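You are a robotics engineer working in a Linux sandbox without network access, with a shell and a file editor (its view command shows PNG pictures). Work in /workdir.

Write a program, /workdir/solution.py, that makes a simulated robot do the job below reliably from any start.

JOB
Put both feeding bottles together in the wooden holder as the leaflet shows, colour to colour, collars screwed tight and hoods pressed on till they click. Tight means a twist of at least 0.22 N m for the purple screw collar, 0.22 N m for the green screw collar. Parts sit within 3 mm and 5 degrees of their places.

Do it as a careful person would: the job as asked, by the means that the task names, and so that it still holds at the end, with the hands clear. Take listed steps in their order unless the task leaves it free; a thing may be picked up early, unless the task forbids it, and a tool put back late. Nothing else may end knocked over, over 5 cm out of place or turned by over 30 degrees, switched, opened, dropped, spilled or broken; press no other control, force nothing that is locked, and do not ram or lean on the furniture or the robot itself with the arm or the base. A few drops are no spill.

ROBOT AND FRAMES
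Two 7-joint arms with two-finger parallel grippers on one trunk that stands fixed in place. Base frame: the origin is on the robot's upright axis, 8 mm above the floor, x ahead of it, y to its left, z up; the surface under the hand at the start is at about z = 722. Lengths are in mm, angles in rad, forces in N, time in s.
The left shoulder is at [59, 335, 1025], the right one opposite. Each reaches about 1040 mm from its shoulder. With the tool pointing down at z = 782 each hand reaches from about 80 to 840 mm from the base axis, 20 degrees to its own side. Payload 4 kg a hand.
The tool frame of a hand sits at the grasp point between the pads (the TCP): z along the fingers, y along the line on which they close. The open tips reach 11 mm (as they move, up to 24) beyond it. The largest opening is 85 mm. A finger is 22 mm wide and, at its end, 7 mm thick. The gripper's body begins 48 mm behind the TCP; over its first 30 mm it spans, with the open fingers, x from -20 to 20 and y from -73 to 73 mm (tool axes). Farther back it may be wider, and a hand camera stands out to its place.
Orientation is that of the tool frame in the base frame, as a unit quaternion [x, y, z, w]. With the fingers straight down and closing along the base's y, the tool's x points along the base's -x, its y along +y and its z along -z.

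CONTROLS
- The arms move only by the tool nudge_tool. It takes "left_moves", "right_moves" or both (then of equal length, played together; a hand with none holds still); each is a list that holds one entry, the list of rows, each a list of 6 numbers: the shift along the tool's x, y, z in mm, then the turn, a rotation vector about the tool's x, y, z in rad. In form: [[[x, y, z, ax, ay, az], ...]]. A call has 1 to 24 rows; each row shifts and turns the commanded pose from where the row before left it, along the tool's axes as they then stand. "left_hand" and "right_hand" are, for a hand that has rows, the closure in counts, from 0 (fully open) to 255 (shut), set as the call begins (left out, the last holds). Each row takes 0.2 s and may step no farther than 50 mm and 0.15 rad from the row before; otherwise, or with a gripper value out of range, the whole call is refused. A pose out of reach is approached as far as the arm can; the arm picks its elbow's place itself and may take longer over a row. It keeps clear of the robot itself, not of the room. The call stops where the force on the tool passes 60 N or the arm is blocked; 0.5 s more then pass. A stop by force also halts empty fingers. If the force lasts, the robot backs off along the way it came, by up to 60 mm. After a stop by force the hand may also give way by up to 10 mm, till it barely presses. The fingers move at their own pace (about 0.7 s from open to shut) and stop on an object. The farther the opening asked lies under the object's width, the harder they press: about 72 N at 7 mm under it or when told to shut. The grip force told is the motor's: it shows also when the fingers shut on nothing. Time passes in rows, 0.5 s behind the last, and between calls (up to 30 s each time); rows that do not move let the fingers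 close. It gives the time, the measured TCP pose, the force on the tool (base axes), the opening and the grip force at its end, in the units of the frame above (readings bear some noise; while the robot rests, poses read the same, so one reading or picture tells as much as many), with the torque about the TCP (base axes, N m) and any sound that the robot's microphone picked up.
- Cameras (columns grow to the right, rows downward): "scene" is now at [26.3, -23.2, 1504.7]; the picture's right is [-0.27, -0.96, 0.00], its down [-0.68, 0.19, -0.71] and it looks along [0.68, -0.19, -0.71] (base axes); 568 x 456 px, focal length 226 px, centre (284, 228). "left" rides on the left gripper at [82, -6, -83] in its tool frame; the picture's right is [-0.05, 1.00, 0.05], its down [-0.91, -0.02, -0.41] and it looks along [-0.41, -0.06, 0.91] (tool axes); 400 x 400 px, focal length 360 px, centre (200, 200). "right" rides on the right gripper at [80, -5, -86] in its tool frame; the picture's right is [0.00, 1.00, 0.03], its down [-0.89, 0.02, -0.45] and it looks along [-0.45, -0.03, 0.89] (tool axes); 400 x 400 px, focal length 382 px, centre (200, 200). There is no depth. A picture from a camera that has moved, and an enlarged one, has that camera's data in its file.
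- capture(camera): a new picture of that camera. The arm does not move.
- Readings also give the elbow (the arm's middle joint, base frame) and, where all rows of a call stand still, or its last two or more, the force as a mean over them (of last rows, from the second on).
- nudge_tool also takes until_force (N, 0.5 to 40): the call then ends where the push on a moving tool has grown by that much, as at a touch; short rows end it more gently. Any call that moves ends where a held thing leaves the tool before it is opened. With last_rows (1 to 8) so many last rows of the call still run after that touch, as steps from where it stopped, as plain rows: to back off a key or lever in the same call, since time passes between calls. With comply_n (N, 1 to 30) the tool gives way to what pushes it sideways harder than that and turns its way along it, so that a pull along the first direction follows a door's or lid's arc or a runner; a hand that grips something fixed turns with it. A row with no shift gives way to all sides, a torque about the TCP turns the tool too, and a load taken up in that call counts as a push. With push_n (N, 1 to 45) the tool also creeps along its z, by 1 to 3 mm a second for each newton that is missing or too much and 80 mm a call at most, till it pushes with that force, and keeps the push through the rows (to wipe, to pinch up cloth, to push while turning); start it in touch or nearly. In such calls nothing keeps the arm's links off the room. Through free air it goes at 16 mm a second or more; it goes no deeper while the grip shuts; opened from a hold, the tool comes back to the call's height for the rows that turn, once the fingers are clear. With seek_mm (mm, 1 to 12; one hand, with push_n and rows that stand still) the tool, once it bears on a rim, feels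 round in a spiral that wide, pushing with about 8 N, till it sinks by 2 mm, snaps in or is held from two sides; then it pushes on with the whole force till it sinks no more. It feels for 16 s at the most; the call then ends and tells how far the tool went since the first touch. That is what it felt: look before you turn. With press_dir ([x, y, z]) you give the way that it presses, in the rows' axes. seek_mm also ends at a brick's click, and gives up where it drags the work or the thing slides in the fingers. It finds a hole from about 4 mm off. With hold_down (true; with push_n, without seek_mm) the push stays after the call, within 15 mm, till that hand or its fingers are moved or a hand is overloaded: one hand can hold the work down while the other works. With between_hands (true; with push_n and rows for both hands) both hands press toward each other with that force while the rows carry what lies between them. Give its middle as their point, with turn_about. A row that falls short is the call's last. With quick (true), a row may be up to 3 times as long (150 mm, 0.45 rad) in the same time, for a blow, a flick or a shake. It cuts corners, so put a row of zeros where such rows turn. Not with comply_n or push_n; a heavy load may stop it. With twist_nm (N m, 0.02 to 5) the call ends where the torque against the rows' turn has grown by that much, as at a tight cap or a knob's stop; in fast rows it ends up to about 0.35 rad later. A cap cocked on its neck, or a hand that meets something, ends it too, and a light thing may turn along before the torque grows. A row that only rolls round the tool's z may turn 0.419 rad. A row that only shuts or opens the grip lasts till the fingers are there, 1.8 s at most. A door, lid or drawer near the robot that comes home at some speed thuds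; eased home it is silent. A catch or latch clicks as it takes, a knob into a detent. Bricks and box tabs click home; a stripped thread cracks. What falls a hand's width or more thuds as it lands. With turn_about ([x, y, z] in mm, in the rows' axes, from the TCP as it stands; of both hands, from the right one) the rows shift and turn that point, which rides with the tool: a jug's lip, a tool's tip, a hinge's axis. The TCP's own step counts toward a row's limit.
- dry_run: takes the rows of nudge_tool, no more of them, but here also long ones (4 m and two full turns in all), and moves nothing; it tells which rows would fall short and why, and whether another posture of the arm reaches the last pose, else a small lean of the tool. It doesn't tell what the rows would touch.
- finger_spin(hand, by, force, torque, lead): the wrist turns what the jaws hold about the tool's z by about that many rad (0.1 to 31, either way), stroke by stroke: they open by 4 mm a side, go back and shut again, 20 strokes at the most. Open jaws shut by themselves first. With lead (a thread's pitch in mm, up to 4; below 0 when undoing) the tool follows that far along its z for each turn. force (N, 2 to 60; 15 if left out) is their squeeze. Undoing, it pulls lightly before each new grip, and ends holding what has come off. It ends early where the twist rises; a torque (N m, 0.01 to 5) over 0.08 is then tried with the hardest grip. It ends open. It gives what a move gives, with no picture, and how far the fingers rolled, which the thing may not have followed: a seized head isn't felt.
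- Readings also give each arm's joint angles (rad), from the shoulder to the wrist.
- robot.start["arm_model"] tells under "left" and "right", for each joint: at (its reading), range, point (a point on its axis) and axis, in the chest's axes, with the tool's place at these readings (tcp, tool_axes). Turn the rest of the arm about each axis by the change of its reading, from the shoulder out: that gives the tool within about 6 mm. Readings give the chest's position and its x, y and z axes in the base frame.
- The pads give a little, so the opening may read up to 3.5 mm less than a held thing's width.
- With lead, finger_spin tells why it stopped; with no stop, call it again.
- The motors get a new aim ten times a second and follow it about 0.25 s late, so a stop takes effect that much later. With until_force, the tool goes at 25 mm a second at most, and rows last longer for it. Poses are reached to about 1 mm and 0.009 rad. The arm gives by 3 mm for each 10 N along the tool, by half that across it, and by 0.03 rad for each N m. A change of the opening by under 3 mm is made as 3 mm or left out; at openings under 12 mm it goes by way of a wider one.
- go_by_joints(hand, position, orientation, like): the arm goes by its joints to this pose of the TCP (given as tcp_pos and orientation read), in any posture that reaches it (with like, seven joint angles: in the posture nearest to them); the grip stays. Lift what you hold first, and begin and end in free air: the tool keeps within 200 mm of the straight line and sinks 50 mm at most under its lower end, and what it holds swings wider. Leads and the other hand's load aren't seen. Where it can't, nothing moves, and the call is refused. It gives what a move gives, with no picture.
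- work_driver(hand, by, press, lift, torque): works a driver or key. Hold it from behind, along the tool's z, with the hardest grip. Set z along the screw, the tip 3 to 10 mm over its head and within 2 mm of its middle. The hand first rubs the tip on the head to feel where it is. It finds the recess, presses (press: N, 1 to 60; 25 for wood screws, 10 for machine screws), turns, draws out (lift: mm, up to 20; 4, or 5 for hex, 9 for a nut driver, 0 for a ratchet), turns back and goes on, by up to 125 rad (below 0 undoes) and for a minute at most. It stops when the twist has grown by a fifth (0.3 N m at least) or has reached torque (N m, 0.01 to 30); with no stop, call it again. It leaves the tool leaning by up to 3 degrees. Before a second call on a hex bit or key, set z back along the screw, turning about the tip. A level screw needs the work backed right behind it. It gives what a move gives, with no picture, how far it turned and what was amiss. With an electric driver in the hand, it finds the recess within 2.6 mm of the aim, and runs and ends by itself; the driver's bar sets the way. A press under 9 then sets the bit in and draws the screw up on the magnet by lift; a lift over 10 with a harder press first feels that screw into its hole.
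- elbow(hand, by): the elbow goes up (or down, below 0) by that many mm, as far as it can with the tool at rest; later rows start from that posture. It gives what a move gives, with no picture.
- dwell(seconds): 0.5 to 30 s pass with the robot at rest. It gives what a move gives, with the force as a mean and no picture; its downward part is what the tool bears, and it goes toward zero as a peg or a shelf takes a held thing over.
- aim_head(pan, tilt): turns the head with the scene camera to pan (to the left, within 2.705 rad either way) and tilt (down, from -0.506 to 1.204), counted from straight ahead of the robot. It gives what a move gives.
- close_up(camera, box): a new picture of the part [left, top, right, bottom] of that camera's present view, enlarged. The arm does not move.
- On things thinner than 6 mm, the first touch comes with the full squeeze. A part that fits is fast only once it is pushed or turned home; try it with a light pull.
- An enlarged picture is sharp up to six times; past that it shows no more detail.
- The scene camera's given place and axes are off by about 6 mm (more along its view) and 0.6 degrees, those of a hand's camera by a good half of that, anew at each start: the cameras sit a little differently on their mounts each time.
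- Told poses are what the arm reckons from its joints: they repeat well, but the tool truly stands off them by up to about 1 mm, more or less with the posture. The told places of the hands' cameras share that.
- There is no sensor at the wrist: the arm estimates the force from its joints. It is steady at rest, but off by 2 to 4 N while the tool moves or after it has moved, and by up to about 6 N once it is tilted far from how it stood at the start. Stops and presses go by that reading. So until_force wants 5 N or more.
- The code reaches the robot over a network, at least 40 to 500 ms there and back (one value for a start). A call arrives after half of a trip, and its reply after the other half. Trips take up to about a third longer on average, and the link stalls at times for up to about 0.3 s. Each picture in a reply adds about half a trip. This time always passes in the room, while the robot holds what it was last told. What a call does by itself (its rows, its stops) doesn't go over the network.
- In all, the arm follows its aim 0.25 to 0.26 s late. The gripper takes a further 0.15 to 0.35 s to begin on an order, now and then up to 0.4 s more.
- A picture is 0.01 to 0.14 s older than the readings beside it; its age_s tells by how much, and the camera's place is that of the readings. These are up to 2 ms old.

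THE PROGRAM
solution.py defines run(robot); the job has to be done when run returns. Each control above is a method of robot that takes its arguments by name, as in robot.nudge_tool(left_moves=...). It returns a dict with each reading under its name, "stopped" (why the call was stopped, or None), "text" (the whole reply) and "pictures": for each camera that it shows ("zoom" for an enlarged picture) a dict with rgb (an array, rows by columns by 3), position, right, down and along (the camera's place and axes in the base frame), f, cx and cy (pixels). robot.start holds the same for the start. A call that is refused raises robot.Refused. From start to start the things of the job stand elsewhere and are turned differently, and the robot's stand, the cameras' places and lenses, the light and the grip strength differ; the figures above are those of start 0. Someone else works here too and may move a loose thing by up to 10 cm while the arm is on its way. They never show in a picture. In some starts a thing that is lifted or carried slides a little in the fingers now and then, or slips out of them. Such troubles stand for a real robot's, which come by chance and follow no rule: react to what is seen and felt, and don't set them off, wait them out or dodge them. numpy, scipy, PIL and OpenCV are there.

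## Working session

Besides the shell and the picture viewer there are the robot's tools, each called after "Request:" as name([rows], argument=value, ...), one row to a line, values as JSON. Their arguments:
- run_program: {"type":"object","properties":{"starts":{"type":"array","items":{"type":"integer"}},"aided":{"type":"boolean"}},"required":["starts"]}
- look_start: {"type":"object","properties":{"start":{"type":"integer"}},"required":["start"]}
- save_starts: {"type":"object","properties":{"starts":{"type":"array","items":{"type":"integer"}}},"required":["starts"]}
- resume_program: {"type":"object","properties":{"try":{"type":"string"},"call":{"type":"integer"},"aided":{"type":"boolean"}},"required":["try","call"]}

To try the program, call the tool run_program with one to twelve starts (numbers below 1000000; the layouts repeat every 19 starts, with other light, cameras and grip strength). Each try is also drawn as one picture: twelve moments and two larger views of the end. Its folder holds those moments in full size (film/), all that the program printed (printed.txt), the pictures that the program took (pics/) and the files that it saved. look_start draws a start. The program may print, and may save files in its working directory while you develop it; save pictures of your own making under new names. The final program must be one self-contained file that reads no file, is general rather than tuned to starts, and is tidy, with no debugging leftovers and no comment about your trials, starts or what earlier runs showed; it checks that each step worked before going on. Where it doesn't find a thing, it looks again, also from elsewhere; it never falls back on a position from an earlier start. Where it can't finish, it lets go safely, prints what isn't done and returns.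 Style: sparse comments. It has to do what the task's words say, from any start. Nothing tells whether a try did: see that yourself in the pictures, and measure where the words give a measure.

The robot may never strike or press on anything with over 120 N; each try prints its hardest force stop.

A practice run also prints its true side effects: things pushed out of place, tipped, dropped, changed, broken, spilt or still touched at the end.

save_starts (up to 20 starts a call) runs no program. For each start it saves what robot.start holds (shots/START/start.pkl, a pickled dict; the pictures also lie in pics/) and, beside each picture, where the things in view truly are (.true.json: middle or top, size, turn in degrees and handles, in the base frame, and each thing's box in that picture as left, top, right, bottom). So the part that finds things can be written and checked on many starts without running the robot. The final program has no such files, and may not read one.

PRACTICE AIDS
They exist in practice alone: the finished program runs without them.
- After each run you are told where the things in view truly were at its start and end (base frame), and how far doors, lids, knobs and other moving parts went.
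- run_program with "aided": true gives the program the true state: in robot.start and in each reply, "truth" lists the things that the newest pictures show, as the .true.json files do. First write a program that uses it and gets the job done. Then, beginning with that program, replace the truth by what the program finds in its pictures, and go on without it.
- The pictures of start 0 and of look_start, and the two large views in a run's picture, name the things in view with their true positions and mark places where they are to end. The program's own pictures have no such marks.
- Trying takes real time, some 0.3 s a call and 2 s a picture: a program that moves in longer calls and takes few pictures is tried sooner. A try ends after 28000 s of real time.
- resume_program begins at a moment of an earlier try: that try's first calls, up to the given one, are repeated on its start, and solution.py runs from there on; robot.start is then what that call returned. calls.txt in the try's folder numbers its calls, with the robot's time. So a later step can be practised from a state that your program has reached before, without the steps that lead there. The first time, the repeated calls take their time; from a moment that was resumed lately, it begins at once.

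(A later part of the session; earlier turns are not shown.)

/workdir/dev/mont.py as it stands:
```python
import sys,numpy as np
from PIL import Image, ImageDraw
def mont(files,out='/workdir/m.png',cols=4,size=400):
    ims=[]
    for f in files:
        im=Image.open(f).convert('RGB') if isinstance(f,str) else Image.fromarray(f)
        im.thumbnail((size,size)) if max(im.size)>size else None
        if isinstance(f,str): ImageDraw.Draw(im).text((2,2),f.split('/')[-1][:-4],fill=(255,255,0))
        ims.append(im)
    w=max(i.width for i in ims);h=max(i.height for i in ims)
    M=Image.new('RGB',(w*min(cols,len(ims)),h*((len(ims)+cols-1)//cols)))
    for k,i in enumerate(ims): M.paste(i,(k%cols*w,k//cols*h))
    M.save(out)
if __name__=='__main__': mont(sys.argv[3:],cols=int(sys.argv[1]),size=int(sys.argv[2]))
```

```bash
cd /workdir; ls runs | tail -12; cat dev/lg; cat dev/tr; cat dev/zdebug.py
```

```text
029_start4
030_start5
030_start6
031_start6
032_start1
032_start5
032_start6
032_start7
033_start1
033_start5
033_start6
033_start7
#!/bin/bash
# lg RUN FROM TO [grep]
awk -v a=${2:-0} -v b=${3:-99999} '$1>=a && $1<=b' /workdir/runs/$1*/log.txt | grep -v "grip ->.*F 0$\|-> None" | grep -E "${4:-.}" | sed 's/array//g; s/np.float64//g; s/  */ /g; s/\[ /[/g; s/ (first [^)]*)//; s/stopped in row \([0-9]*\) ([a-z]* hand): the force on the tool changed by[a-z ]*/touch \1 /' | cut -c1-${W:-170}
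#!/bin/bash
# tr RUN BEFORE MAX [FROM]: context before troubles
/workdir/dev/lg $1 ${4:-0} 99999 | grep -v "read_overview" | sed 's/ERR ((/E/; s/nudge_tool //; s/stopped in row \([0-9]*\) ([a-z]* hand): the/r\1/' | grep -m${3:-3} -B${2:-5} TROUBLE


# ======== development only
import pickle, time, traceback
from PIL import Image
np.set_printoptions(precision=2, suppress=True, linewidth=200)
LOG=open('log.txt','w',buffering=1); G={'n':0,'truth':[],'fits':[],'job':None}
def log(*a): print(G['n'],*a,file=LOG)
def flush_fit():
    F=G['fits']
    if F:
        n,v,g,b,sc,T=max(F,key=lambda f:f[3].score); G['fits']=[]
        im=v.rgb.copy()
        for u in outline(v,b,sc)[1]: im[int(u[1]+.5),int(u[0]+.5)]=(255,0,0)
        cv2.putText(im,'%.2f'%b.score,(2,26),0,.45,(255,255,0)); Image.fromarray(im).save('f%04d_%s.png'%(n,b.kind))
        pickle.dump(((v.eye,v.axes,v.f,v.centre),[(x.kind,x.p,x.scale,x.R,x.colour,x.squash) if isinstance(x,Body) else (x.p,x.R,x.half*2) for x in [F[0][2],b,*sc]]),open('f%04d.pkl'%n,'wb'))
        c=[o for o in T if b.kind in o['name'].split()[-1]]
        e=min(((b.middle-o['centre'],o['tilt']) for o in c),key=lambda t:length(t[0]),default='')
        print(n,'   fit',b.kind,'%.2f'%b.score,'(first %.2f of %d)'%(F[0][3].score,len(F)),'p',b.p,'moved',b.p-F[0][2].p,'lean %.3f'%b.lean,'ERR',e,file=LOG)
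_call=Rig.call
def call(self,control,**k):
    flush_fit(); G['n']+=1
    r=_call(self,control,**k)
    if r.get('truth'): G['truth']=r['truth']
    if 'seek_mm' in k: log('   SEEK',[l for l in r['text'].splitlines() if not l.startswith(('left_','right_','chest','clock','head'))])
    if r.get('stopped') or r.get('heard') or 'out of reach' in r['text']:
        h=k.get('hand') or ('left' if 'left_moves' in k else 'right')
        log('   >',control,h,(r.get('stopped') or '')[:70],r.get('heard',''),'SHORT'*('out of reach' in r['text']),r.get(h+'_tcp_pos'),r.get(h+'_contact_force'))
    return r
Rig.call=call
_fit=fit
def fit(view,guess,free,screens=(),*a,**k):
    b=_fit(view,guess,free,screens,*a,**k)
    if view.size[0]==400: G['fits'].append((G['n'],view,guess.posed(guess.p),b,[s.posed(s.p) if isinstance(s,Body) else s for s in screens],G['truth']))
    return b
def short(a):
    if isinstance(a,Hand): return a.name
    if isinstance(a,Body): return '%s/%s%s^%.2f'%(a.kind,a.colour or '',a.p.round(1),a.lean)
    if isinstance(a,np.ndarray): return str(a.round(1)) if a.ndim==1 else 'R'
    if isinstance(a,(tuple,list)): return '('+' '.join(map(short,a))+')'
    if isinstance(a,float): return '%.2f'%a
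    return str(a)
def trace(cls,name,after=None,before=True):
    f=getattr(cls,name)
    def g(self,*a,**k):
        flush_fit()
        if before: log('t=%.0f'%G['job'].rig.readings['clock'],name,*map(short,a))
        try: r=f(self,*a,**k)
        except Exception as t:
            flush_fit()
            if not hasattr(t,'seen'): t.seen=1; log('TROUBLE in',name,t if isinstance(t,Trouble) else traceback.format_exc().replace('\n',' | '))
            raise
        flush_fit()
        if after: log('  ',name,'->',after(self,r,*a))
        return r
    setattr(cls,name,g)
def state(job):
    B=lambda x:x and (x.kind,x.p,x.scale,x.R,x.colour,x.squash); t=job.table
    pickle.dump(dict(tint=[h.table_tint for h in job.hands],fast=[(c,i) for c,s in t.stacks.items() for i,b in enumerate(s) if b in job.fast],err=[h.camera_error for h in job.hands],lens=[(h.lens.eye,h.lens.axes,h.lens.f,h.lens.centre) for h in job.hands],head=job.head_error,z=t.z,scale=t.scale,rim=t.rim,holder=B(t.holder),stand=B(t.stand),
        loose=[B(b) for b in t.loose],stacks={c:[B(b) for b in s] for c,s in t.stacks.items()},clutter=np.packbits(t.clutter<0)),open('state%04d.pkl'%G['n'],'wb'))
for n in('pick','put_on','set_down','recover','review','put_aside','drag'): trace(Job,n)
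for n in('add','screw','push_home'): trace(Job,n,lambda s,r,*a:state(s))
trace(Job,'calibrate',lambda s,r,*a:(state(s),[h.camera_error*[1,1,1,57,57,57] for h in s.hands],s.head_error*[1,1,1,57,57,57],s.table.z,s.table.scale))
trace(Job,'read_overview',lambda s,r:' '.join(short(b)+':%.2f'%b.score for b in [s.table.holder,s.table.stand,*s.table.loose] if b),False)
trace(Job,'lower',lambda s,r,h,p,*a:'short %.1f off %s F %s'%(r,(h.p-p)[:2],h.reading('contact_force')),False)
trace(Hand,'press',lambda s,r,f:(round(r[0][2],1),r[1],s.p,s.reading('contact_force'),'tip %.1f'%((s.p[2]+s.R[2,2]*24.3-11*abs(s.R[2,0])*(s.R[2,0]>.05)-G['job'].table.z)/G['job'].table.scale-10)),False); trace(Job,'seated',lambda s,r,*a:r,False)
trace(Job,'hunt',lambda s,r,*a:short(r)+':%.2f'%r.score); trace(Job,'turn_home',lambda s,r,*a:r)
trace(Hand,'grip',lambda s,r,w:'%s asked %.1f got %.1f F %.0f'%(s.name,w,s.opening,s.reading('grip_force')),False)
for n in('carry','screwing','dragging'): trace(Planner,n,lambda s,r,*a:short(r),False)
_init=Job.__init__
def init(self,robot): G['job']=self; _init(self,robot)
Job.__init__=init
_print=print
def print(*a,**k): _print(*([a[0][:110].replace('While ','').replace('the ','')] if len(a)==1 and not k and isinstance(a[0],str) else a),**k)
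_run=run
def run(robot):
    t0=time.time(); c0=time.process_time()
    try: _run(robot)
    finally: flush_fit(); print('real %.0f cpu %.0f'%(time.time()-t0,time.process_time()-c0))
```

```bash
cd /workdir; W=190 dev/lg 033_start7 0 9999 | head -90
```

```text
10 read_overview -> holder/[715.5 -24.3 728. ]^0.00:0.00 stand/[704.8 199.5 727.4]^0.00:0.61 teat/[483.4 -202.9 728. ]^0.00:0.54 teat/[540.4 -270. 728. ]^0.00:0.53 hood/purple[626.9 69.7 728
10 t=17 calibrate left
12 fit collar 0.70 p [533.68 157.75 741.92] moved [-4.99 -6.14 -23.87] lean 0.000 ERR (([3.68, -4.25, 12.42]), 0)
14 fit collar 0.65 p [526.84 162.5 727.98] moved [3.26 10.04 -32.96] lean 0.001 ERR (([-3.15, 0.51, -1.09]), 0)
16 fit collar 0.71 p [531.17 158.05 728.72] moved [10.68 -5.91 -34.14] lean 0.001 ERR (([1.17, -3.95, -0.32]), 0)
18 fit collar 0.67 p [529.09 159.36 724.54] moved [-19.35 7.97 -46.86] lean 0.001 ERR (([-0.9 , -2.65, -4.47]), 0)
20 fit collar 0.68 p [532.92 163.88 728.68] moved [2.8 -4.39 -32.29] lean 0.000 ERR (([2.92, 1.88, -0.41]), 0)
20 read_overview -> holder/[712.1 -29.7 729.9]^0.00:0.00 stand/[700.8 190.6 729.5]^0.00:0.81 teat/[484.1 -208. 729.9]^0.00:0.73 teat/[541.1 -275.3 729.9]^0.00:0.70 hood/purple[624.1 64.8 729
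20 calibrate -> (None, [([-3.54, 1.8 , 1.04, 0.03, 0.09, 0.06]), ([0., 0., 0., 0., 0., 0.])], ([1.61, -0.32, 0.81, 0.05, 0.22, -0.01]), (729.8600947096979), (1.039305957707217))
20 t=58 calibrate right
23 fit insert 0.82 p [526.92 -403.34 732.94] moved [-11.91 6.63 -34.18] lean 0.001 ERR (([1.92, 0.66, 4.33]), 0)
25 fit insert 0.80 p [525.38 -404.9 730.14] moved [4.84 6.22 -32.13] lean 0.001 ERR (([0.38, -0.89, 1.63]), 0)
27 fit insert 0.89 p [525.82 -403.52 729.82] moved [6.23 0.38 -34.52] lean 0.001 ERR (([0.81, 0.48, 1.33]), 0)
29 fit insert 0.79 p [526.3 -403.12 728.99] moved [-17.77 3.55 -43.68] lean 0.001 ERR (([1.29, 0.88, 0.51]), 0)
31 fit insert 0.80 p [524.37 -403.53 730.22] moved [0.22 -9.73 -32.14] lean 0.001 ERR (([-0.62, 0.47, 1.71]), 0)
31 read_overview -> holder/[709. -29.5 729.7]^0.00:0.00 stand/[699.3 189.5 729.4]^0.00:0.86 teat/[481.9 -205.5 729.7]^0.00:0.73 teat/[538.1 -272.5 729.7]^0.00:0.72 hood/purple[622.9 65. 729.
31 calibrate -> (None, [([-3.6 , 2.04, -0.02, 0.03, 0.1 , 0.06]), ([-0.1 , -0.79, 2.17, -0.15, 0.17, 0.07])], ([1.63, 0.27, 5.26, -0.01, 0.19, 0.31]), (729.6683855037586), (1.043576171869168
31 t=102 add bottle purple
31 carry -> ((0.44 right 0.30 6.02 0.52) 0.31)
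31 t=102 pick right bottle/purple[620.4 -274.7 729.7]^0.00 6.02 0.30
35 fit bottle 0.69 p [619.69 -274.41 730.47] moved [-0.75 0.24 0.8 ] lean 0.001 ERR (([-0.28, 0.58, 2.13]), 0)
37 lower -> short -0.3 off [0.44 -0.55] F [0. -0.1 0.9]
38 fit bottle 0.63 p [619.37 -274.37 730.08] moved [-0.33 0.05 -0.34] lean 0.002 ERR (([-0.54, 0.54, 1.74]), 0)
42 grip -> right asked 47.3 got 52.7 F 32
43 t=132 put_on right purple
45 fit holder 0.75 p [709.49 -28.83 729.23] moved [0.49 0.71 -0.44] lean 0.000 ERR (([-0.51, 1.16, 0.01]), 0)
46 fit bottle 0.62 p [638.94 16.3 906.56] moved [0.84 -0.04 -0.23] lean 0.004 ERR (([-0.03, 0.01, 1.22]), 0)
51 > nudge_tool right touch 7 [719.7, 19.5, 854.0] [-0.4, 0.6, 0.9]
52 > nudge_tool right touch 4 [719.9, 20.3, 855.0] [0.6, -0.8, 0.3]
52 lower -> short 24.7 off [0.36 -0.46] F [0.6 -0.8 0.3]
53 SEEK ["right joints allow a turn about the tool's z of: [3.491, -3.491]", 'the right tool went since the first touch: [-0.5, -0.5, -0.2]']
54 > nudge_tool right touch 1 [719.3, 20.6, 831.6] [0.3, -0.3, 1.6]
54 lower -> short 1.3 off [-0.2 0.7] F [0.3 -0.3 1.6]
58 fit bottle 0.59 p [722.34 21.82 738.42] moved [-1.39 -0.63 -1.68] lean 0.003 ERR (([-0.46, -0.15, -0.92]), 0)
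58 seated -> True
58 t=171 add bottle green
58 carry -> ((0.79 left 0.45 6.02 6.02) 0.48)
58 t=171 pick left bottle/green[875. 155. 729.7]^0.00 6.02 0.45
62 fit bottle 0.58 p [874.27 165.46 731.03] moved [-0.73 10.48 1.37] lean 0.123 ERR (([0.36, 3.68, 2.21]), 0)
66 lower -> short 0.5 off [-0.01 0.4 ] F [0.4 -0.7 -0.8]
67 fit bottle 0.27 p [877.59 169.03 730.62] moved [3.31 3.56 -0.41] lean 0.109 ERR (([1.89, 8.33, 1.9 ]), 0)
67 TROUBLE in pick the bottle is not where it was seen
67 t=196 recover True
77 read_overview -> holder/[709.5 -28.8 729.7]^0.00:0.00 stand/[699.3 189.5 729.4]^0.00:0.86 teat/[481.9 -205.5 729.7]^0.00:0.74 teat/[538.2 -272.6 729.7]^0.00:0.72 hood/purple[622.9 65.3 72
77 t=204 add bottle green
77 carry -> ((inf left 0 -3.14 0.00) inf)
77 carry -> ((inf left 0 -3.14 5.76) inf)
77 carry -> ((inf left 0 -3.14 5.50) inf)
77 carry -> ((inf left 0 -3.14 5.50) inf)
77 carry -> ((inf left 0 -3.14 3.14) inf)
77 carry -> ((inf left 0 -3.14 3.14) inf)
77 carry -> ((inf left 0 -3.14 3.14) inf)
77 carry -> ((inf left 0 -3.14 3.14) inf)
77 carry -> ((inf left 0 -3.14 3.14) inf)
77 carry -> ((inf left 0 -3.14 3.14) inf)
77 carry -> ((inf left 0 -3.14 3.14) inf)
77 carry -> ((inf left 0 -3.14 3.14) inf)
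77 carry -> ((inf left 0 -3.14 3.14) inf)
77 carry -> ((inf left 0 -3.14 3.14) inf)
77 carry -> ((inf left 0 -3.14 3.14) inf)
77 carry -> ((inf left 0 -3.14 3.14) inf)
77 carry -> ((inf left 0 -3.14 3.14) inf)
77 carry -> ((inf left 0 -3.14 3.14) inf)
77 carry -> ((inf left 0 -3.14 3.14) inf)
77 carry -> ((inf left 0 -3.14 3.14) inf)
77 carry -> ((inf left 0 -3.14 3.14) inf)
77 carry -> ((inf left 0 -3.14 3.14) inf)
77 carry -> ((inf left 0 -3.14 3.14) inf)
77 carry -> ((inf left 0 -3.14 3.14) inf)
77 carry -> ((inf left 0 -3.14 3.14) inf)
77 carry -> ((inf left 0 -3.14 3.14) inf)
77 carry -> ((inf left 0 -3.14 3.14) inf)
77 carry -> ((inf left 0 -3.14 3.14) inf)
77 t=204 drag bottle/green[871.1 162.8 756.8]^1.57
77 dragging -> (left [861.6 220.6 787.1] R [-43.3 -25. 0. ])
79 grip -> left asked 0.0 got 0.0 F 43
80 > nudge_tool left touch 20 [861.5, 220.5, 808.4] [0.3, -0.8, 1.8]
91 read_overview -> holder/[709.5 -28.8 729.7]^0.00:0.00 stand/[699.2 189.5 729.4]^0.00:0.86 teat/[481.9 -205.6 729.7]^0.00:0.69 teat/[538.2 -272.6 729.7]^0.00:0.73 hood/purple[623.1 65.3 72
91 carry -> ((inf left 0 3.14 0.00) inf)
91 carry -> ((inf left 0 3.14 5.76) inf)
91 carry -> ((inf left 0 3.14 5.50) inf)
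91 carry -> ((inf left 0 3.14 5.76) inf)
91 carry -> ((inf left 0 3.14 3.14) inf)
91 carry -> ((inf left 0 3.14 3.14) inf)
91 carry -> ((inf left 0 3.14 3.14) inf)
91 carry -> ((inf left 0 3.14 3.14) inf)
91 carry -> ((inf left 0 3.14 3.14) inf)
91 carry -> ((inf left 0 3.14 3.14) inf)
91 carry -> ((inf left 0 3.14 3.14) inf)
91 carry -> ((inf left 0 3.14 3.14) inf)
```

```bash
cd /workdir; cat src/d_find.py src/e_table.py
```

```text
# ---------------------------------------------------------------- finding parts

# Log red/green, log blue/green and log brightness, each less that of the table top.
TINTS = [("table", 0, 0, 0), ("table", 0, 0, -0.4), ("grey", 0.17, -0.1, 0.2), ("dark", 0.2, -0.11, -0.8),
         ("white", 0.27, -0.23, 0.45), ("wood", 0.42, -0.51, 0.15), ("wood", 0.4, -0.63, 0.1), ("blue", -0.33, 0.16, 0),
         ("purple", 0.57, 0.43, -0.1), ("purple", 0.35, 0.16, 0),
         ("green", -0.51, -0.55, -0.25), ("green", -0.18, -0.36, -0.1)]
PAINTS = {"holder": "wood", "teat": "wood", "insert": "white", "tube": "blue"}
# The leans at which a part comes to rest when it has fallen over.
FALLEN = {"bottle": [1.571], "insert": [1.13, 2.2, np.pi], "tube": [1.534], "teat": [1.876],
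          "collar": [1.571, np.pi], "hood": [1.571, np.pi]}
HEADINGS = np.arange(24) * np.pi / 12
ASKEW = freedom((5, 5, 5), (0.1, 0.1, 0.1))


def disc(radius):
    return cv2.getStructuringElement(cv2.MORPH_ELLIPSE, (2 * max(1, int(radius)) + 1,) * 2)


def grown(mask, radius):
    return cv2.dilate(mask.astype(np.uint8), disc(radius)) > 0


def opened(mask, radius):
    return cv2.morphologyEx(mask.astype(np.uint8), cv2.MORPH_OPEN, disc(radius)) > 0


def blobs(mask, least):
    """The pixels (x, y) of each connected patch of at least that area, the largest first."""
    count, labels, stats, _ = cv2.connectedComponentsWithStats(mask.astype(np.uint8))
    large = [k for k in range(1, count) if stats[k, cv2.CC_STAT_AREA] >= least]
    return sorted((np.argwhere(labels == k)[:, ::-1] for k in large), key=len, reverse=True)


def tints(rgb):
    r, g, b = np.log(cv2.GaussianBlur(rgb, (0, 0), 0.8).astype(np.float32) + 8).transpose(2, 0, 1)
    return np.stack([r - g, b - g, (r + g + b) / 3], axis=-1)


def paint_share(view, tint, body, screens):
    """How much of a body's visible paint has the right hue; `tint` is the picture less the table's tint."""
    quads = body.world(body.shape.patches(painted=True))
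    facing = np.cross(quads[:, 3] - quads[:, 1], quads[:, 2] - quads[:, 0]).repeat(2, axis=0) / 4
    points = ([[3, 1, 1, 3], [1, 3, 3, 1]] @ quads).reshape(-1, 3) / 8 + 0.3 * unit(facing)
    areas = np.sum(facing * unit(view.eye - points), axis=1)
    seen = (areas > 0) & view.shows(view.project(points))
    for screen in (body, *screens):
        seen &= ~screen.hides(points, view.eye)
    x, y = (view.project(points[seen]) + 0.5).astype(int).T
    hues = [t for t in TINTS if t[0] not in ("grey", "dark")]
    nearest = cdist(tint[y, x, :2], [t[1:3] for t in hues]).argmin(axis=1)
    right = np.array([t[0] == PAINTS.get(body.kind, body.colour) for t in hues])[nearest]
    return (areas[seen] @ right + 25) / (areas[seen].sum() + 25)


class Sighting:
    """A view of the table with its pixels sorted by colour; `bare` are points that mostly show the top."""

    def __init__(self, view, bare):
        self.view = view
        tint, bare = tints(view.rgb), bare[view.shows(view.project(bare))]
        self.tint = tint = tint - np.median(self.sample(tint, bare), axis=0)
        self.nearest = np.argmin([(tint - np.float32(t[1:])) ** 2 @ np.float32([1, 1, 0.1]) for t in TINTS], axis=0)
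        self.grain = view.mm_per_pixel(bare.mean(axis=0))

    def sample(self, image, points):
        x, y = np.moveaxis(np.clip(self.view.project(points) + 0.5, 0, self.view.size - 1).astype(int), -1, 0)
        return image[y, x]

    def painted(self, paint):
        return np.array([t[0] == paint for t in TINTS])[self.nearest]

    def covered(self, bodies):
        mask = np.zeros(self.nearest.shape, bool)
        for body in bodies:
            mask |= self.view.mask(body)
        return mask

    def paint_area(self, body):
        return self.painted(PAINTS.get(body.kind, body.colour))[self.view.mask(body, True)].sum() * self.grain ** 2

    def rim(self, z):
        """The outline of the table top."""
        top = blobs(opened(self.painted("table"), 8 / self.grain), 1)[0]
        return self.view.on_plane(cv2.convexHull(top.astype(np.int32))[:, 0], z)[:, :2].astype(np.float32)

    def paper(self, table):
        """Where the leaflet is, whose pictures look like the parts."""
        mask = np.zeros(self.nearest.shape, np.uint8)
        for blob in blobs(opened(self.painted("white"), 2 / self.grain), 4000 / self.grain ** 2):
            inside = [p for p in blob[::len(blob) // 1500 + 1] if table.inset(self.view.on_plane(p, table.z)) > 40]
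            if len(inside) > 2:
                cv2.fillConvexPoly(mask, cv2.convexHull(np.int32(inside)), 1)
        return mask > 0

    def matched(self, evidence, body, pixel, reach):
        """How well a body's colour agrees with the evidence within `reach` mm of a pixel, and the body there."""
        view, z = self.view, body.middle[2]
        body = body.posed(body.p + view.on_plane(pixel, z) - body.middle)
        fine = view.mm_per_pixel(body.middle)
        half = int((1.3 * body.span + 6) / fine)
        blank = np.zeros((2 * half + 1, 2 * half + 1, 3), np.uint8)
        inner = View(blank, view.eye, view.axes, view.f, view.centre - pixel + half).mask(body, painted=True)
        around = grown(inner, 5 / fine) & ~grown(inner, 1)
        pattern = inner / (inner.sum() + 1) - 0.5 * around / (around.sum() + 1)
        reach = int(reach / fine)
        window = cv2.getRectSubPix(evidence, (2 * (half + reach) + 1,) * 2, tuple(map(float, pixel)))
        _, merit, _, where = cv2.minMaxLoc(cv2.matchTemplate(window, pattern.astype(np.float32), cv2.TM_CCORR))
        return merit, body.posed(body.p + view.on_plane(pixel + where - reach, z) - body.middle)

    def find(self, table, wanted, known):
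        """Bodies of the wanted sorts, the clearest first. The known ones explain what they cover."""
        wanted, found = list(wanted), []
        paper = self.paper(table)
        covered = grown(self.covered(known) | opened(self.painted("blue"), 20 / self.grain), 2 / self.grain)
        for bar, paint in itertools.product((1.5, 1.25, 1.0, 0.85), ("wood", *COLOURS, "blue", "white")):
            painted = self.painted(paint)
            for blob in blobs(opened(painted & ~covered, 1), 90 / self.grain ** 2):
                sorts = {s for s in wanted if PAINTS.get(s[0], s[1]) == paint}
                if not sorts or table.inset(self.view.on_plane(blob.mean(axis=0), table.z + 30)) < -30:
                    continue
                evidence = np.where(covered, 0, np.where(painted, 1, -0.6)).astype(np.float32)
                evidence[[0, -1]] = evidence[:, [0, -1]] = 0
                reach = 25 + min(np.ptp(blob, axis=0).max() * self.grain / 2, 60)
                trials = [self.matched(evidence, b, blob.mean(axis=0), reach)
                          for s in sorts for b in table.poses(*s, fallen=bar < 1.5)]
                trials = [(merit, b) for merit, b in trials if merit > bar - 0.6 and table.inset(b.middle) > 0
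                          and not self.sample(paper, b.top if b.kind == "holder" else b.p)]
                trials.sort(key=lambda t: 0.3 * (t[1].lean > 0.3) - t[0])
                trials = [(merit, fit(self.view, b, sliding(b, 6, 0.5), known + found, search=6, reach=4))
                          for merit, b in trials[:5]]
                merits = [merit + b.score - 0.12 * (b.lean > 0.3) for merit, b in trials]
                if trials and max(merits) > bar:
                    body = trials[np.argmax(merits)][1]
                    wanted.remove(body.sort)
                    found.append(body)
                    covered |= grown(self.view.mask(body), 2 / self.grain)
        return found

    def hints(self, table, kind, colour):
        """Rough poses of a part that may lie anyhow, also on other things: a list for each patch of its colour."""
        paint, part = PAINTS.get(kind, colour), Body(kind, UP * table.z, table.scale, colour=colour)
        others = table.bodies(but=[table.holder])
        alike = [b for b in others if PAINTS.get(b.kind, b.colour) == paint or (b.kind == "bottle" and not colour)]
        wood = self.painted("wood") & grown(self.view.mask(table.holder), 4 / self.grain)
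        # The holder is a little redder than a teat.
        wood &= wood.any() and self.tint[..., 0] > np.median(self.tint[wood, 0]) - 0.045
        known = wood | self.paper(table) | grown(self.covered(alike), 2 / self.grain)
        strange = opened(self.painted(paint) & ~known, 1)
        evidence = np.where(strange, 1, np.where(self.covered(others), 0, -0.6)).astype(np.float32)
        evidence[[0, -1]] = evidence[:, [0, -1]] = 0
        poses = [body for lean in HEADINGS[:13] for floor in (0, 36, 125)
                 for body in leaning(part, lean, table.z + floor * table.scale)]
        for blob in [b for b in blobs(strange, 90 / self.grain ** 2) if len(b) < 6000 / self.grain ** 2][:4]:
            trials = sorted((self.matched(evidence, b, blob.mean(axis=0), 30) for b in poses), key=lambda t: -t[0])
            if trials[0][0] > 0.3 and table.inset(trials[0][1].middle) > 0:
                yield [body for _, body in trials[:40]]

    def follow_holder(self, table):
        """The holder, sought round its last place; the bottles in it may hide much of it."""
        old = table.holder
        evidence = np.float32(self.painted("wood")) - self.painted("table") - 2 * np.float32(self.paper(table))
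        trials = [self.matched(evidence, b, self.view.project(old.middle), 130) for b in table.poses(*old.sort, False)]
        options = []
        for merit, body in sorted(trials, key=lambda t: -t[0])[:5]:
            screens = [b.seen_from(old.p, old.R).carried(body.p, body.R) for b in table.stacked()]
            body = fit(self.view, body, sliding(body, 6, 0.5), screens, search=10, reach=4)
            options.append((merit + body.score, body))
        return max(options, key=lambda option: option[0])[1]

    def find_stand(self, table, tubes, screens):
        """The block that these tubes stand in."""
        pitch = SHAPES["stand"].pitch * table.scale
        ways = [heading(tubes[1].p - tubes[0].p)] if len(tubes) > 1 else HEADINGS
        guesses = [Body("stand", at_height(tubes[0].p, table.z) + level(a) * pitch, table.scale, turn(UP * a))
                   for a in ways]
        return clearest(fit(self.view, g, sliding(g, 1, 0.5), screens, reach=5) for g in guesses)


def leaning(body, lean, floor):
    """A body at one lean to all sides, resting on a level."""
    body = body.posed(body.p, turn([0, lean, 0])).resting(floor)
    return [body.turned(turn(UP * a), body.p) for a in np.linspace(0, 2 * np.pi, int(body.span * np.sin(lean)) + 2)[1:]]


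def wobbled(match, bodies):
    """The best fit that is reached by tipping some fitted bodies to and fro."""
    for by, keep in ((0.3, 4), (0.15, 3), (0.07, 2)):
        bodies = sorted(bodies, key=lambda body: body.score)[-keep:]
        tipped = [b.turned(turn(b.R @ level(a) * by), b.middle) for b in bodies for a in HEADINGS[::6]]
        bodies += [match(body, ASKEW, search, 3) for body in tipped + bodies for search in (0, 8)]
    return clearest(bodies)


def sliding(body, across, up):
    """The freedom of a body that rests on something level."""
    spins = isinstance(body.shape, Block) or 0.3 < body.lean < 2.8
    return freedom((across, across, up), (0.004, 0.004, 0.1 * spins))


# ---------------------------------------------------------------- the table

ORDER = ("bottle", "insert", "tube", "teat", "collar", "hood")
# Height of each part's foot over the bottle's foot: as it is put on, and screwed or pressed home.
PUT_ON = {"bottle": 0, "insert": 114, "tube": 44, "teat": 124, "collar": 118, "hood": 129.3}
HOME = {**PUT_ON, "collar": 110.3, "hood": 122.3}
CELL = 10.0
CELLS = np.stack(np.meshgrid(np.arange(200, 1300, CELL), np.arange(-900, 900, CELL), np.arange(0, 500, CELL),
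                             indexing="ij"), axis=-1)


def sort_of(kind, colour):
    return kind, None if kind in PAINTS else colour


class Table:
    """What is known of the table and the things on it."""

    def __init__(self):
        self.z, self.scale = 728.0, 1.0
        self.rim = self.holder = self.stand = self.clutter = None
        self.loose = []
        self.stacks = {colour: [] for colour in COLOURS}

    def bodies(self, but=()):
        every = [self.holder, self.stand, *self.loose, *self.stacked()]
        return [b for b in every if b and b not in but]

    def stacked(self):
        return [b for stack in self.stacks.values() for b in stack]

    def perched(self, body):
        """Whether a part leans or lies on something other than the table."""
        return body.bottom > self.z + 9 or min(abs(body.lean - lean) for lean in [0, *FALLEN[body.kind]]) > 0.06

    def inset(self, p):
        return cv2.pointPolygonTest(self.rim, (float(p[0]), float(p[1])), True)

    def bare_points(self):
        points = CELLS[::2, ::2, 0].reshape(-1, 3) + UP * self.z
        if self.rim is None:
            return points[(abs(points[:, :2] - [600, -50]) < [170, 400]).all(axis=1)]
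        return points[[self.inset(p) > 20 for p in points]]

    def poses(self, kind, colour, fallen):
        """The ways in which a thing may rest on the table."""
        upright = Body(kind, UP * self.z, self.scale, colour=colour)
        if kind == "holder":
            return [upright.posed(upright.p, turn(UP * a)) for a in HEADINGS / 2]
        poses = [upright.posed(upright.at(SHAPES["stand"].floor)) if kind == "tube" else upright]
        for lean in FALLEN[kind] if fallen else ():
            poses += leaning(upright, lean, self.z)
        return poses

    def hole(self, colour):
        return self.holder.hole(1 if colour == "purple" else -1)

    def seat(self, kind, colour, heights=PUT_ON):
        """Where a part's foot goes."""
        hole, stack = self.hole(colour), self.stacks[colour]
        return at_height(stack[0].p if stack else hole, hole[2] + heights[kind] * self.scale)

    def rim_of(self, colour):
        """The height that a part has to clear on its way to a seat."""
        return max(b.top[2] for b in [self.holder, *self.stacks[colour]])

    def move_holder(self, holder):
        """Takes the holder's new place, with what stands in it. Its x axis starts out to the left."""
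        old = self.holder if self.stacked() else None
        if holder.R[:, 0] @ (old.R[:, 0] if old else [0, 1, 0]) < 0:
            holder = holder.turned(turn(UP * np.pi), holder.p)
        self.holder = holder.posed(at_height(holder.p, self.z), turn(UP * heading(holder.R[:, 0])))
        for colour in COLOURS:
            self.move_stack(colour, self.hole(colour))

    def move_stack(self, colour, place):
        for body in self.stacks[colour]:
            body.p = at_height(place, body.p[2])

    def missing(self, known):
        sorts = [sort_of(kind, colour) for kind in ORDER for colour in COLOURS]
        for body in known:
            if body.sort in sorts:
                sorts.remove(body.sort)
        return sorts

    def take_in(self, view, held=()):
        """Renews the map from a view of the whole table; what is hidden now stays where it was."""
        sighting = Sighting(view, self.bare_points())
        self.rim = sighting.rim(self.z)
        if self.stacked():
            holder = sighting.follow_holder(self)
            moved = max(min(length(holder.hole(a) - self.holder.hole(b)) for a in (1, -1)) for b in (1, -1))
            if holder.score > 0.3 and moved > 6:
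                self.move_holder(holder)
        else:
            for holder in sighting.find(self, [("holder", None)], []):
                self.move_holder(holder)
        remembered, self.loose = self.loose, [b for b in self.loose if self.perched(b)]
        known = self.bodies(but=[self.stand])
        self.loose += sighting.find(self, self.missing([*known, *held]), known)
        covered = sighting.covered(self.bodies())
        for body in remembered:
            apart = all(length(body.middle - b.middle) > 25 for b in self.loose)
            if apart and body.sort in self.missing([*self.bodies(), *held]) and covered[view.mask(body)].mean() > 0.3:
                self.loose.append(body)
        tubes = [b for b in self.loose if b.kind == "tube" and b.lean < 0.3]
        if tubes:
            self.stand = sighting.find_stand(self, tubes, self.bodies(but=[self.stand]))
        self.map_clutter(sighting)

    def map_clutter(self, sighting):
        """Whatever else stands on the table is taken to fill the space that it hides."""
        other = ~sighting.painted("table") & ~grown(sighting.covered(self.bodies()), 5 / sighting.grain)
        filled = sighting.sample(opened(other, 24 / sighting.grain), CELLS + UP * self.z)
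        filled[..., 0] &= np.array([[self.inset(p) > 10 for p in row] for row in CELLS[:, :, 0]])
        filled = np.logical_and.accumulate(filled & (CELLS[..., 2] < 290), axis=2)
        filled[-1, -1, 0] = True
        self.clutter = ndimage.distance_transform_edt(~filled) * CELL - CELL / 2

    def clearance(self, balls, but=()):
        """The least gap between balls (x, y, z, radius) and the things on the table."""
        points, radii = balls[:, :3], balls[:, 3]
        cells = (points - CELLS[0, 0, 0] - UP * self.z) / CELL
        gap = (ndimage.map_coordinates(self.clutter, cells.T, order=1, mode="nearest") - radii).min()
        for body in self.bodies(but):
            if (np.linalg.norm(points - body.middle, axis=1) - radii).min() - body.span < min(gap, 80):
                gap = min(gap, (body.distance(points) - radii).min())
        return min(gap, 80)

    def free_spots(self, but=()):
        """Bare places that both hands reach, the best first."""
        spots = [np.array([x, y, self.z]) for x in range(420, 660, 20) for y in range(-240, 241, 20)]

        def merit(spot):
            room = self.clearance(np.array([[*spot, 0]]), but)
            return min(room, self.inset(spot) - 20) - 0.1 * length(spot[:2] - [500, 0])

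        return sorted(spots, key=merit, reverse=True)
```

```bash
cd /workdir; ls runs/033_start7 | head -60 | tr '\n' ' '; ls runs/033_start7/pics | sed -n 1,200p | tr '\n' ' ' | cut -c1-1500; cat dev/vt.py; cat src/c_fit.py
```

```text
calls.txt f0012.pkl f0012_collar.png f0014.pkl f0014_collar.png f0016.pkl f0016_collar.png f0018.pkl f0018_collar.png f0020.pkl f0020_collar.png f0023.pkl f0023_insert.png f0025.pkl f0025_insert.png f0027.pkl f0027_insert.png f0029.pkl f0029_insert.png f0031.pkl f0031_insert.png f0035.pkl f0035_bottle.png f0038.pkl f0038_bottle.png f0045.pkl f0045_holder.png f0046.pkl f0046_bottle.png f0058.pkl f0058_bottle.png f0062.pkl f0062_bottle.png f0067.pkl f0067_bottle.png film film.png log.txt pics printed.txt solution.py state0020.pkl state0031.pkl state0058.pkl 000_left.json 000_left.png 000_right.json 000_right.png 000_scene.json 000_scene.png 006_scene.json 006_scene.png 007_zoom.json 007_zoom.png 008_zoom.json 008_zoom.png 009_zoom.json 009_zoom.png 010_zoom.json 010_zoom.png 011_zoom.json 011_zoom.png 012_zoom.json 012_zoom.png 015_zoom.json 015_zoom.png 018_zoom.json 018_zoom.png 021_zoom.json 021_zoom.png 024_zoom.json 024_zoom.png 027_zoom.json 027_zoom.png 031_zoom.json 031_zoom.png 034_zoom.json 034_zoom.png 037_zoom.json 037_zoom.png 040_zoom.json 040_zoom.png 043_zoom.json 043_zoom.png 049_zoom.json 049_zoom.png 053_zoom.json 053_zoom.png 061_zoom.json 061_zoom.png 062_zoom.json 062_zoom.png 077_zoom.json 077_zoom.png 082_zoom.json 082_zoom.png 088_zoom.json 088_zoom.png 093_scene.json 093_scene.png 094_zoom.json 094_zoom.png 095_zoom.json 095_zoom.png 096_zoom.json 096_zoom.png 097_zoom.json 097_zoom.png 098_zoom.json 098_zoom.png 099_zoom.json 099_zoom.png 109_scene.json 109_scene.png 110_zoom.json 110_zoom.png 111_zoom.json 111_zoom.png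 112_zoom.json 112_zoom.png 113_zoom.json 113_zoom.png 114_zoom.json 114_zoom.png 115_zoom.json 115_zoom.png 125_scene.json 125_scene.png 126_zoom.json 126_zoom.png 127_zoom.json 127_zoom.png 128_zoom.json 128_zoom.png 129_zoom.json 129_zoom.png 130_zoom.json 130_zoom.png 131_zoom.json 131_zoom.png 140_scene.json 140_scene.png 141_zoom.json 141_zoom.png 142_zoom.json 142_zoom.png 143_zoom.json 143_zoom.png 144_zoom.json 144_zoom.png 145_zoom.json 145_zoom.png 146_zoom.json 146_zoom.png 1
from sol import *
import json,pickle,glob
from PIL import Image
from mont import mont
np.set_printoptions(precision=2,suppress=True,linewidth=170)
def mk(c,rgb=None):
    A=np.array([c['right'],c['down'],c['along']]); u,_,vt=np.linalg.svd(A)
    return View(c['rgb'] if rgb is None else rgb,np.array(c['position'],float),u@vt,c['f'],[c['cx']-.5,c['cy']-.5])
def load(f):
    f=glob.glob('/workdir/runs/'+f.split('/')[0]+'*/pics/'+f.split('/')[1]+'*.png')[0]
    return mk(json.load(open(f[:-3]+'json')),np.array(Image.open(f).convert('RGB')))
def draw(v,bodies,screens=(),k=1,txt=None,col=(255,0,0)):
    im=cv2.resize(v.rgb,None,fx=k,fy=k,interpolation=cv2.INTER_CUBIC)
    for b in bodies:
        for u in outline(v,b,screens)[1]:
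            x,y=np.round((u+.5)*k-.5).astype(int); im[y,x]=col
    if txt: cv2.putText(im,txt,(2,12),0,.4,(255,255,0))
    return im
def resid(v,b,screens=(),reach=1.2):
    "per profile feature: signed radial residual etc"
    P,px,n=outline(v,b,screens); f=v.mm_per_pixel(b.middle); o,c=nearest_edges(v,px,n,reach/f); return b.local(P),px+n*o[:,None],n,c
def section(v,b,k=10,pad=3):
    "resample the picture on the plane through the axis"
    side=unit(np.cross(b.axis,v.eye-b.p)); R=b.shape.radius+pad; H=b.shape.height+pad
    r,z=np.meshgrid(np.arange(-R,R,1/k),np.arange(H,-pad,-1/k))
    uv=v.project(b.p+b.scale*(r[...,None]*side+z[...,None]*b.axis)).astype(np.float32)
    im=cv2.remap(v.rgb,uv,None,cv2.INTER_CUBIC)
    for sg in(1,-1):
        pts=np.c_[(sg*b.shape.outer[:,0]+R)*k,(H-b.shape.outer[:,1])*k]
        if sg>0: cv2.polylines(im,[np.round(pts).astype(np.int32)],False,(255,0,0))
    for zz in range(0,int(H),5): im[int((H-zz)*k),:6 if zz%10 else 14]=(255,255,0)
    return im
def data(n,r='019'): return pickle.load(open(glob.glob('/workdir/runs/%s_start%d/data.pkl'%(r,n))[0],'rb'))
def calib(views,g):
    obs=[]
    for v in views:
        b=fit(v,g,freedom((8,8,8),(.01,.01,0)),search=12); ray=b.p-v.eye
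        b=max([fit(v,b.posed(b.p+k*(b.middle-v.eye),np.eye(3)),freedom((8,8,8),(.005,.005,0)),reach=.6) for k in(-.03,-.015,0,.015,.03)],key=lambda b:b.score)
        obs.append((v.eye,v.axes,b.middle))
    def res(x):
        r=[x[:3]/2.5,x[3:6]/.005,[(x[9]-1)/.05]]
        for eye,A,m in obs:
            d=A@(eye+A.T@x[:3]+A.T@turn(x[3:6])@A@(m-eye)*x[9]-x[6:9]); ray=unit(A@(m-eye)); dd=d@ray
            r+=[(d-dd*ray)/.25,[dd/.7]]
        return np.concatenate(r)
    x=least_squares(res,np.r_[np.zeros(6),g.middle,1],x_scale=[1,1,1,.003,.003,.003,1,1,1,.003],loss='soft_l1').x
    b=Body(g.kind,x[6:9]-UP*g.shape.height/2*g.scale*x[9],g.scale*x[9])
    return x,b
def fixv(v,x): return View(v.rgb,v.eye+v.axes.T@x[:3],turn(x[3:6]).T@v.axes,v.f,v.centre)
def kind_of(o): return [k for k in('holder','stand','hood','insert','tube','teat','collar','bottle','leaflet','vase','case') if k in o['name']][0]
def body_of(o,s):
    k=kind_of(o); return Body(k,[*o['centre'][:2],o['foot_top_z'][0]],s,turn(UP*np.radians(o['yaw'])) if k in('holder','stand') else None,([c for c in COLOURS if c in o['name']]+[None])[0])
def groups(kind): return [(n,Body(*b),[View(*v) for v in V]) for n,b,V in pickle.load(open('/workdir/dev/groups.pkl','rb')) if b[0]==kind]
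def mosaic(D,F=800):
    sc=mk(D['scene']['pictures']['scene']); k=F/sc.f; M=cv2.resize(sc.rgb,None,fx=k,fy=k); c=(sc.centre+.5)*k-.5
    for t in D['tiles']:
        v=mk(t['pictures']['zoom']); a=F/v.f
        H=np.array([[a,0,c[0]-a*v.centre[0]],[0,a,c[1]-a*v.centre[1]]])
        cv2.warpAffine(v.rgb,H,M.shape[1::-1],M,cv2.INTER_LINEAR,cv2.BORDER_TRANSPARENT)
    return View(M,sc.eye,sc.axes,F,c)
def rundir(r): return glob.glob('/workdir/runs/%s*'%r)[0] if '_' not in r else '/workdir/runs/'+r
def refit(r,n):
    "view, first guess, best body, screens of a logged fit"
    d=rundir(r); (eye,axes,f,c),L=pickle.load(open(d+'/f%04d.pkl'%n,'rb'))
    ov=np.array(Image.open(glob.glob(d+'/f%04d_*.png'%n)[0]))[...,:3].astype(int); best=None
    for j in glob.glob(d+'/pics/*.json'):
        if 'true' in j: continue
        J=json.load(open(j))
        if abs(J['f']-f)<.2 and abs(J['cx']-.5-c[0])<.2 and abs(J['cy']-.5-c[1])<.2:
            im=np.array(Image.open(j[:-4]+'png').convert('RGB')); e=abs(im-ov).mean()
            if best is None or e<best[0]: best=e,im
    B=[Body(*x) if isinstance(x[0],str) else Fingers(*x) for x in L]
    return View(best[1],eye,axes,f,c),B[0],B[1],B[2:]
def overviews(r):
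    "the mosaics of a run"
    out=[]
    for j in sorted(glob.glob(rundir(r)+'/pics/*.json'),key=lambda s:int(s.split('/')[-1].split('_')[0])):
        if 'true' in j or '/000_' in j: continue
        J=json.load(open(j))
        if J['position'][2]<1400: continue
        J['rgb']=np.array(Image.open(j[:-4]+'png').convert('RGB'))
        if 'scene' in j: out.append({'scene':{'pictures':{'scene':J}},'tiles':[]})
        else: out[-1]['tiles'].append({'pictures':{'zoom':J}})
    out=[mosaic(D) for D in out if D['tiles']]
    return [v.cropped(v.project(np.array([720,-60,730.])),np.array([720,330])) for v in out]
def table_of(r,n):
    S=pickle.load(open(rundir(r)+'/state%04d.pkl'%n,'rb')); t=Table(); B=lambda x:x and Body(*x)
    t.z=S['z']; t.scale=S['scale']; t.rim=S['rim']; t.holder=B(S['holder']); t.stand=B(S['stand'])
    t.loose=[B(b) for b in S['loose']]; t.stacks={c:[B(b) for b in s] for c,s in S['stacks'].items()}
    f=np.unpackbits(S['clutter'])[:CELLS[...,0].size].reshape(CELLS.shape[:3])>0; t.clutter=ndimage.distance_transform_edt(~f)*CELL-CELL/2
    return t,S
def save(im,f='/workdir/m.png'): Image.fromarray(im).save(f)

# ---------------------------------------------------------------- fitting outlines

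class View:
    """A picture with its camera: `eye` is its place, the rows of `axes` its right, down and along."""

    def __init__(self, rgb, eye, axes, f, centre):
        self.rgb, self.eye, self.axes, self.f = rgb, eye, axes, f
        self.centre = np.array(centre, float)
        self.size = np.array(rgb.shape[1::-1])
        self._slopes = None

    @classmethod
    def of(cls, picture):
        u, _, vt = np.linalg.svd([picture["right"], picture["down"], picture["along"]])
        centre = picture["cx"] - 0.5, picture["cy"] - 0.5
        return cls(np.asarray(picture["rgb"]), np.array(picture["position"], float), u @ vt, picture["f"], centre)

    def corrected(self, error):
        """The view with its camera shifted and turned, along and about its own axes."""
        return View(self.rgb, self.eye + error[:3] @ self.axes, turn(error[3:]).T @ self.axes, self.f, self.centre)

    def project(self, points):
        q = (points - self.eye) @ self.axes.T
        return q[..., :2] / np.maximum(q[..., 2:], 1.0) * self.f + self.centre

    def on_plane(self, pixels, z):
        flat = (np.asarray(pixels, float) - self.centre) / self.f
        ray = np.concatenate([flat, np.ones_like(flat[..., :1])], axis=-1) @ self.axes
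        return self.eye + ray * (z - self.eye[2]) / np.minimum(ray[..., 2:], -0.02)

    def mm_per_pixel(self, point):
        return max((point - self.eye) @ self.axes[2], 1.0) / self.f

    def shows(self, pixels, margin=3):
        return ((pixels >= margin) & (pixels < self.size - 1 - margin)).all(axis=-1)

    def shrunk(self, factor):
        if factor > 0.9:
            return self
        rgb = cv2.resize(self.rgb, None, fx=factor, fy=factor, interpolation=cv2.INTER_AREA)
        return View(rgb, self.eye, self.axes, self.f * factor, (self.centre + 0.5) * factor - 0.5)

    def cropped(self, pixel, half):
        low = np.clip(pixel - half, 0, self.size - 8).astype(int)
        high = np.clip(pixel + half, low + 8, self.size).astype(int)
        return View(self.rgb[low[1]:high[1], low[0]:high[0]], self.eye, self.axes, self.f, self.centre - low)

    def contrast(self, pixels, normals):
        """Edge strength across the normals at the pixels (n, m, 2), in units of the grain."""
        if self._slopes is None:
            image = cv2.GaussianBlur(np.log(self.rgb.astype(np.float32) + 25), (0, 0), 0.9)
            grey = image.mean(axis=2, keepdims=True)
            image = grey + 1.8 * (image - grey)
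            dx, dy = cv2.Scharr(image, -1, 1, 0) / 32, cv2.Scharr(image, -1, 0, 1) / 32
            grain = np.clip(np.percentile(np.sqrt((dx * dx + dy * dy).sum(axis=2)), 35), 0.005, 0.012)
            self._slopes = dx / grain, dy / grain
        where = np.ascontiguousarray(pixels, np.float32)
        dx, dy = (cv2.remap(d, where, None, cv2.INTER_LINEAR) for d in self._slopes)
        nx, ny = (normals[:, None, None, k].astype(np.float32) for k in (0, 1))
        across, along = dx * nx + dy * ny, dy * nx - dx * ny
        across, along = (np.sqrt(np.einsum("ijk,ijk->ij", d, d)) for d in (across, along))
        return np.maximum(across - 1.3 * along, 0)

    def mask(self, body, painted=False):
        mask = np.zeros(self.size[::-1], np.uint8)
        quads = body.world(body.shape.patches(painted))
        facing = np.cross(quads[:, 3] - quads[:, 1], quads[:, 2] - quads[:, 0])
        quads = quads[np.sum(facing * (self.eye - quads[:, 0]), axis=1) > 0]
        for quad in np.round(np.clip(self.project(quads), -4000, 4000) * 4).astype(np.int32):
            cv2.fillConvexPoly(mask, quad, 1, shift=2)
        return mask > 0


def image_normals(view, points, tangents):
    return unit(view.project(points + tangents * 0.1) - view.project(points))[:, ::-1] * [1, -1]


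def outline(view, body, screens=(), spacing=4.0):
    """A body's visible edges: points in space, their pixels and their normals in the picture."""
    gap = np.clip(spacing * view.mm_per_pixel(body.middle), 0.9, 5.0)
    points, tangents = body.edges(view.eye, gap)
    keep = view.shows(view.project(points))
    for screen in screens:
        keep &= ~screen.hides(points, view.eye)
    points, tangents = points[keep], tangents[keep]
    return points, view.project(points), image_normals(view, points, tangents)


def share_shown(view, body, screens):
    points = body.edges(view.eye, 5.0)[0]
    seen = view.shows(view.project(points), 10)
    for screen in screens:
        seen &= ~screen.hides(points, view.eye)
    return seen.sum() / max(len(seen), 1)


def nearest_edges(view, pixels, normals, reach):
    """For each pixel, the offset along its normal of the likeliest edge, and how clear that is (0 to 1)."""
    offsets = np.arange(-np.ceil(reach) - 0.5, np.ceil(reach) + 0.6, 0.5)
    c = view.contrast(pixels[:, None] + normals[:, None] * offsets[:, None], normals)
    before, here, after = c[:, :-2], c[:, 1:-1], c[:, 2:]
    clear = here ** 2 / (here ** 2 + 6) * ((here >= before) & (here > after))
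    k = np.argmax(clear * here ** 0.15 * np.exp(-(offsets[1:-1] / reach) ** 2), axis=1)
    a, b, d, clear = (v[np.arange(len(k)), k] for v in (before, here, after, clear))
    return offsets[k + 1] + 0.25 * np.clip((a - d) / (a - 2 * b + d - 1e-6), -1, 1), clear


def slide(view, body, screens, reach):
    """The shift in pixels, up to `reach` mm, that lays the body's outline best on the picture's edges."""
    small = view.shrunk(view.mm_per_pixel(body.middle) / max(0.3, reach / 26))
    _, pixels, normals = outline(small, body, screens, 3.0)
    if len(pixels) < 10:
        return np.zeros(2)
    n = int(np.ceil(reach / small.mm_per_pixel(body.middle)))
    shifts = np.mgrid[-n:n + 1, -n:n + 1].reshape(2, -1).T
    shifts = shifts[np.hypot(*shifts.T) <= n]
    skip = len(pixels) // 160 + 1
    c = small.contrast(pixels[::skip, None] + shifts, normals[::skip])
    score = (c / (c + 5)).mean(axis=0) * (1 - 0.1 * (np.hypot(*shifts.T) / n) ** 2)
    return shifts[np.argmax(score)] * view.f / small.f


def freedom(shift, tilt=(0, 0, 0), R=np.eye(3)):
    """How far a fit may move a body: expected errors along and about the columns of R."""
    return np.kron(np.eye(2), R) * np.array([*shift, *tilt], float)


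def clearest(bodies):
    return max(bodies, key=lambda body: body.score)


def fit(view, guess, free, screens=(), search=0.0, reach=2.0, pivot=None):
    """The body near `guess` whose outline matches the picture; its score is the share that does."""
    pivot = guess.middle if pivot is None else pivot

    def posed(x):
        d = free @ x
        R = turn(d[3:])
        return guess.posed(pivot + d[:3] + R @ (guess.p - pivot), R @ guess.R)

    def flow(points, x):
        arm = points - pivot - (free @ x)[:3]
        moves = free[:3].T[:, None] + np.cross(free[3:].T[:, None], arm)
        return (view.project(points + moves * 1e-3) - view.project(points)) * 1e3

    x = np.zeros(6)
    if search:
        J = flow(guess.middle[None], x)[:, 0].T
        x = J.T @ np.linalg.solve(J @ J.T + 0.01 * np.eye(2), slide(view, guess, screens, search))
    fine = view.mm_per_pixel(guess.middle)
    tolerance = max(0.22, 0.9 * fine)
    for span in np.geomspace(max(reach, 2.5 * fine, search / 16), 2 * tolerance, 6):
        points, pixels, normals = outline(view, posed(x), screens)
        if len(points) < 12:
            return posed(x)
        offset, clear = nearest_edges(view, pixels, normals, span / fine)
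        J = (flow(points, x) * normals).sum(axis=2).T * fine
        step = np.zeros(6)
        for spread in (span, span / 2, span / 3):
            w = clear / (1 + ((offset * fine - J @ step) / spread) ** 2) ** 2
            w *= min(1, 60 / len(w)) / tolerance ** 2
            step = np.linalg.solve((J.T * w) @ J + np.eye(6), (J.T * w) @ offset * fine - x)
        x = x + step
    body = posed(x)
    body.score = float(np.mean(clear * np.exp(-0.5 * ((offset * fine - J @ step) / tolerance) ** 2)))
    return body
```

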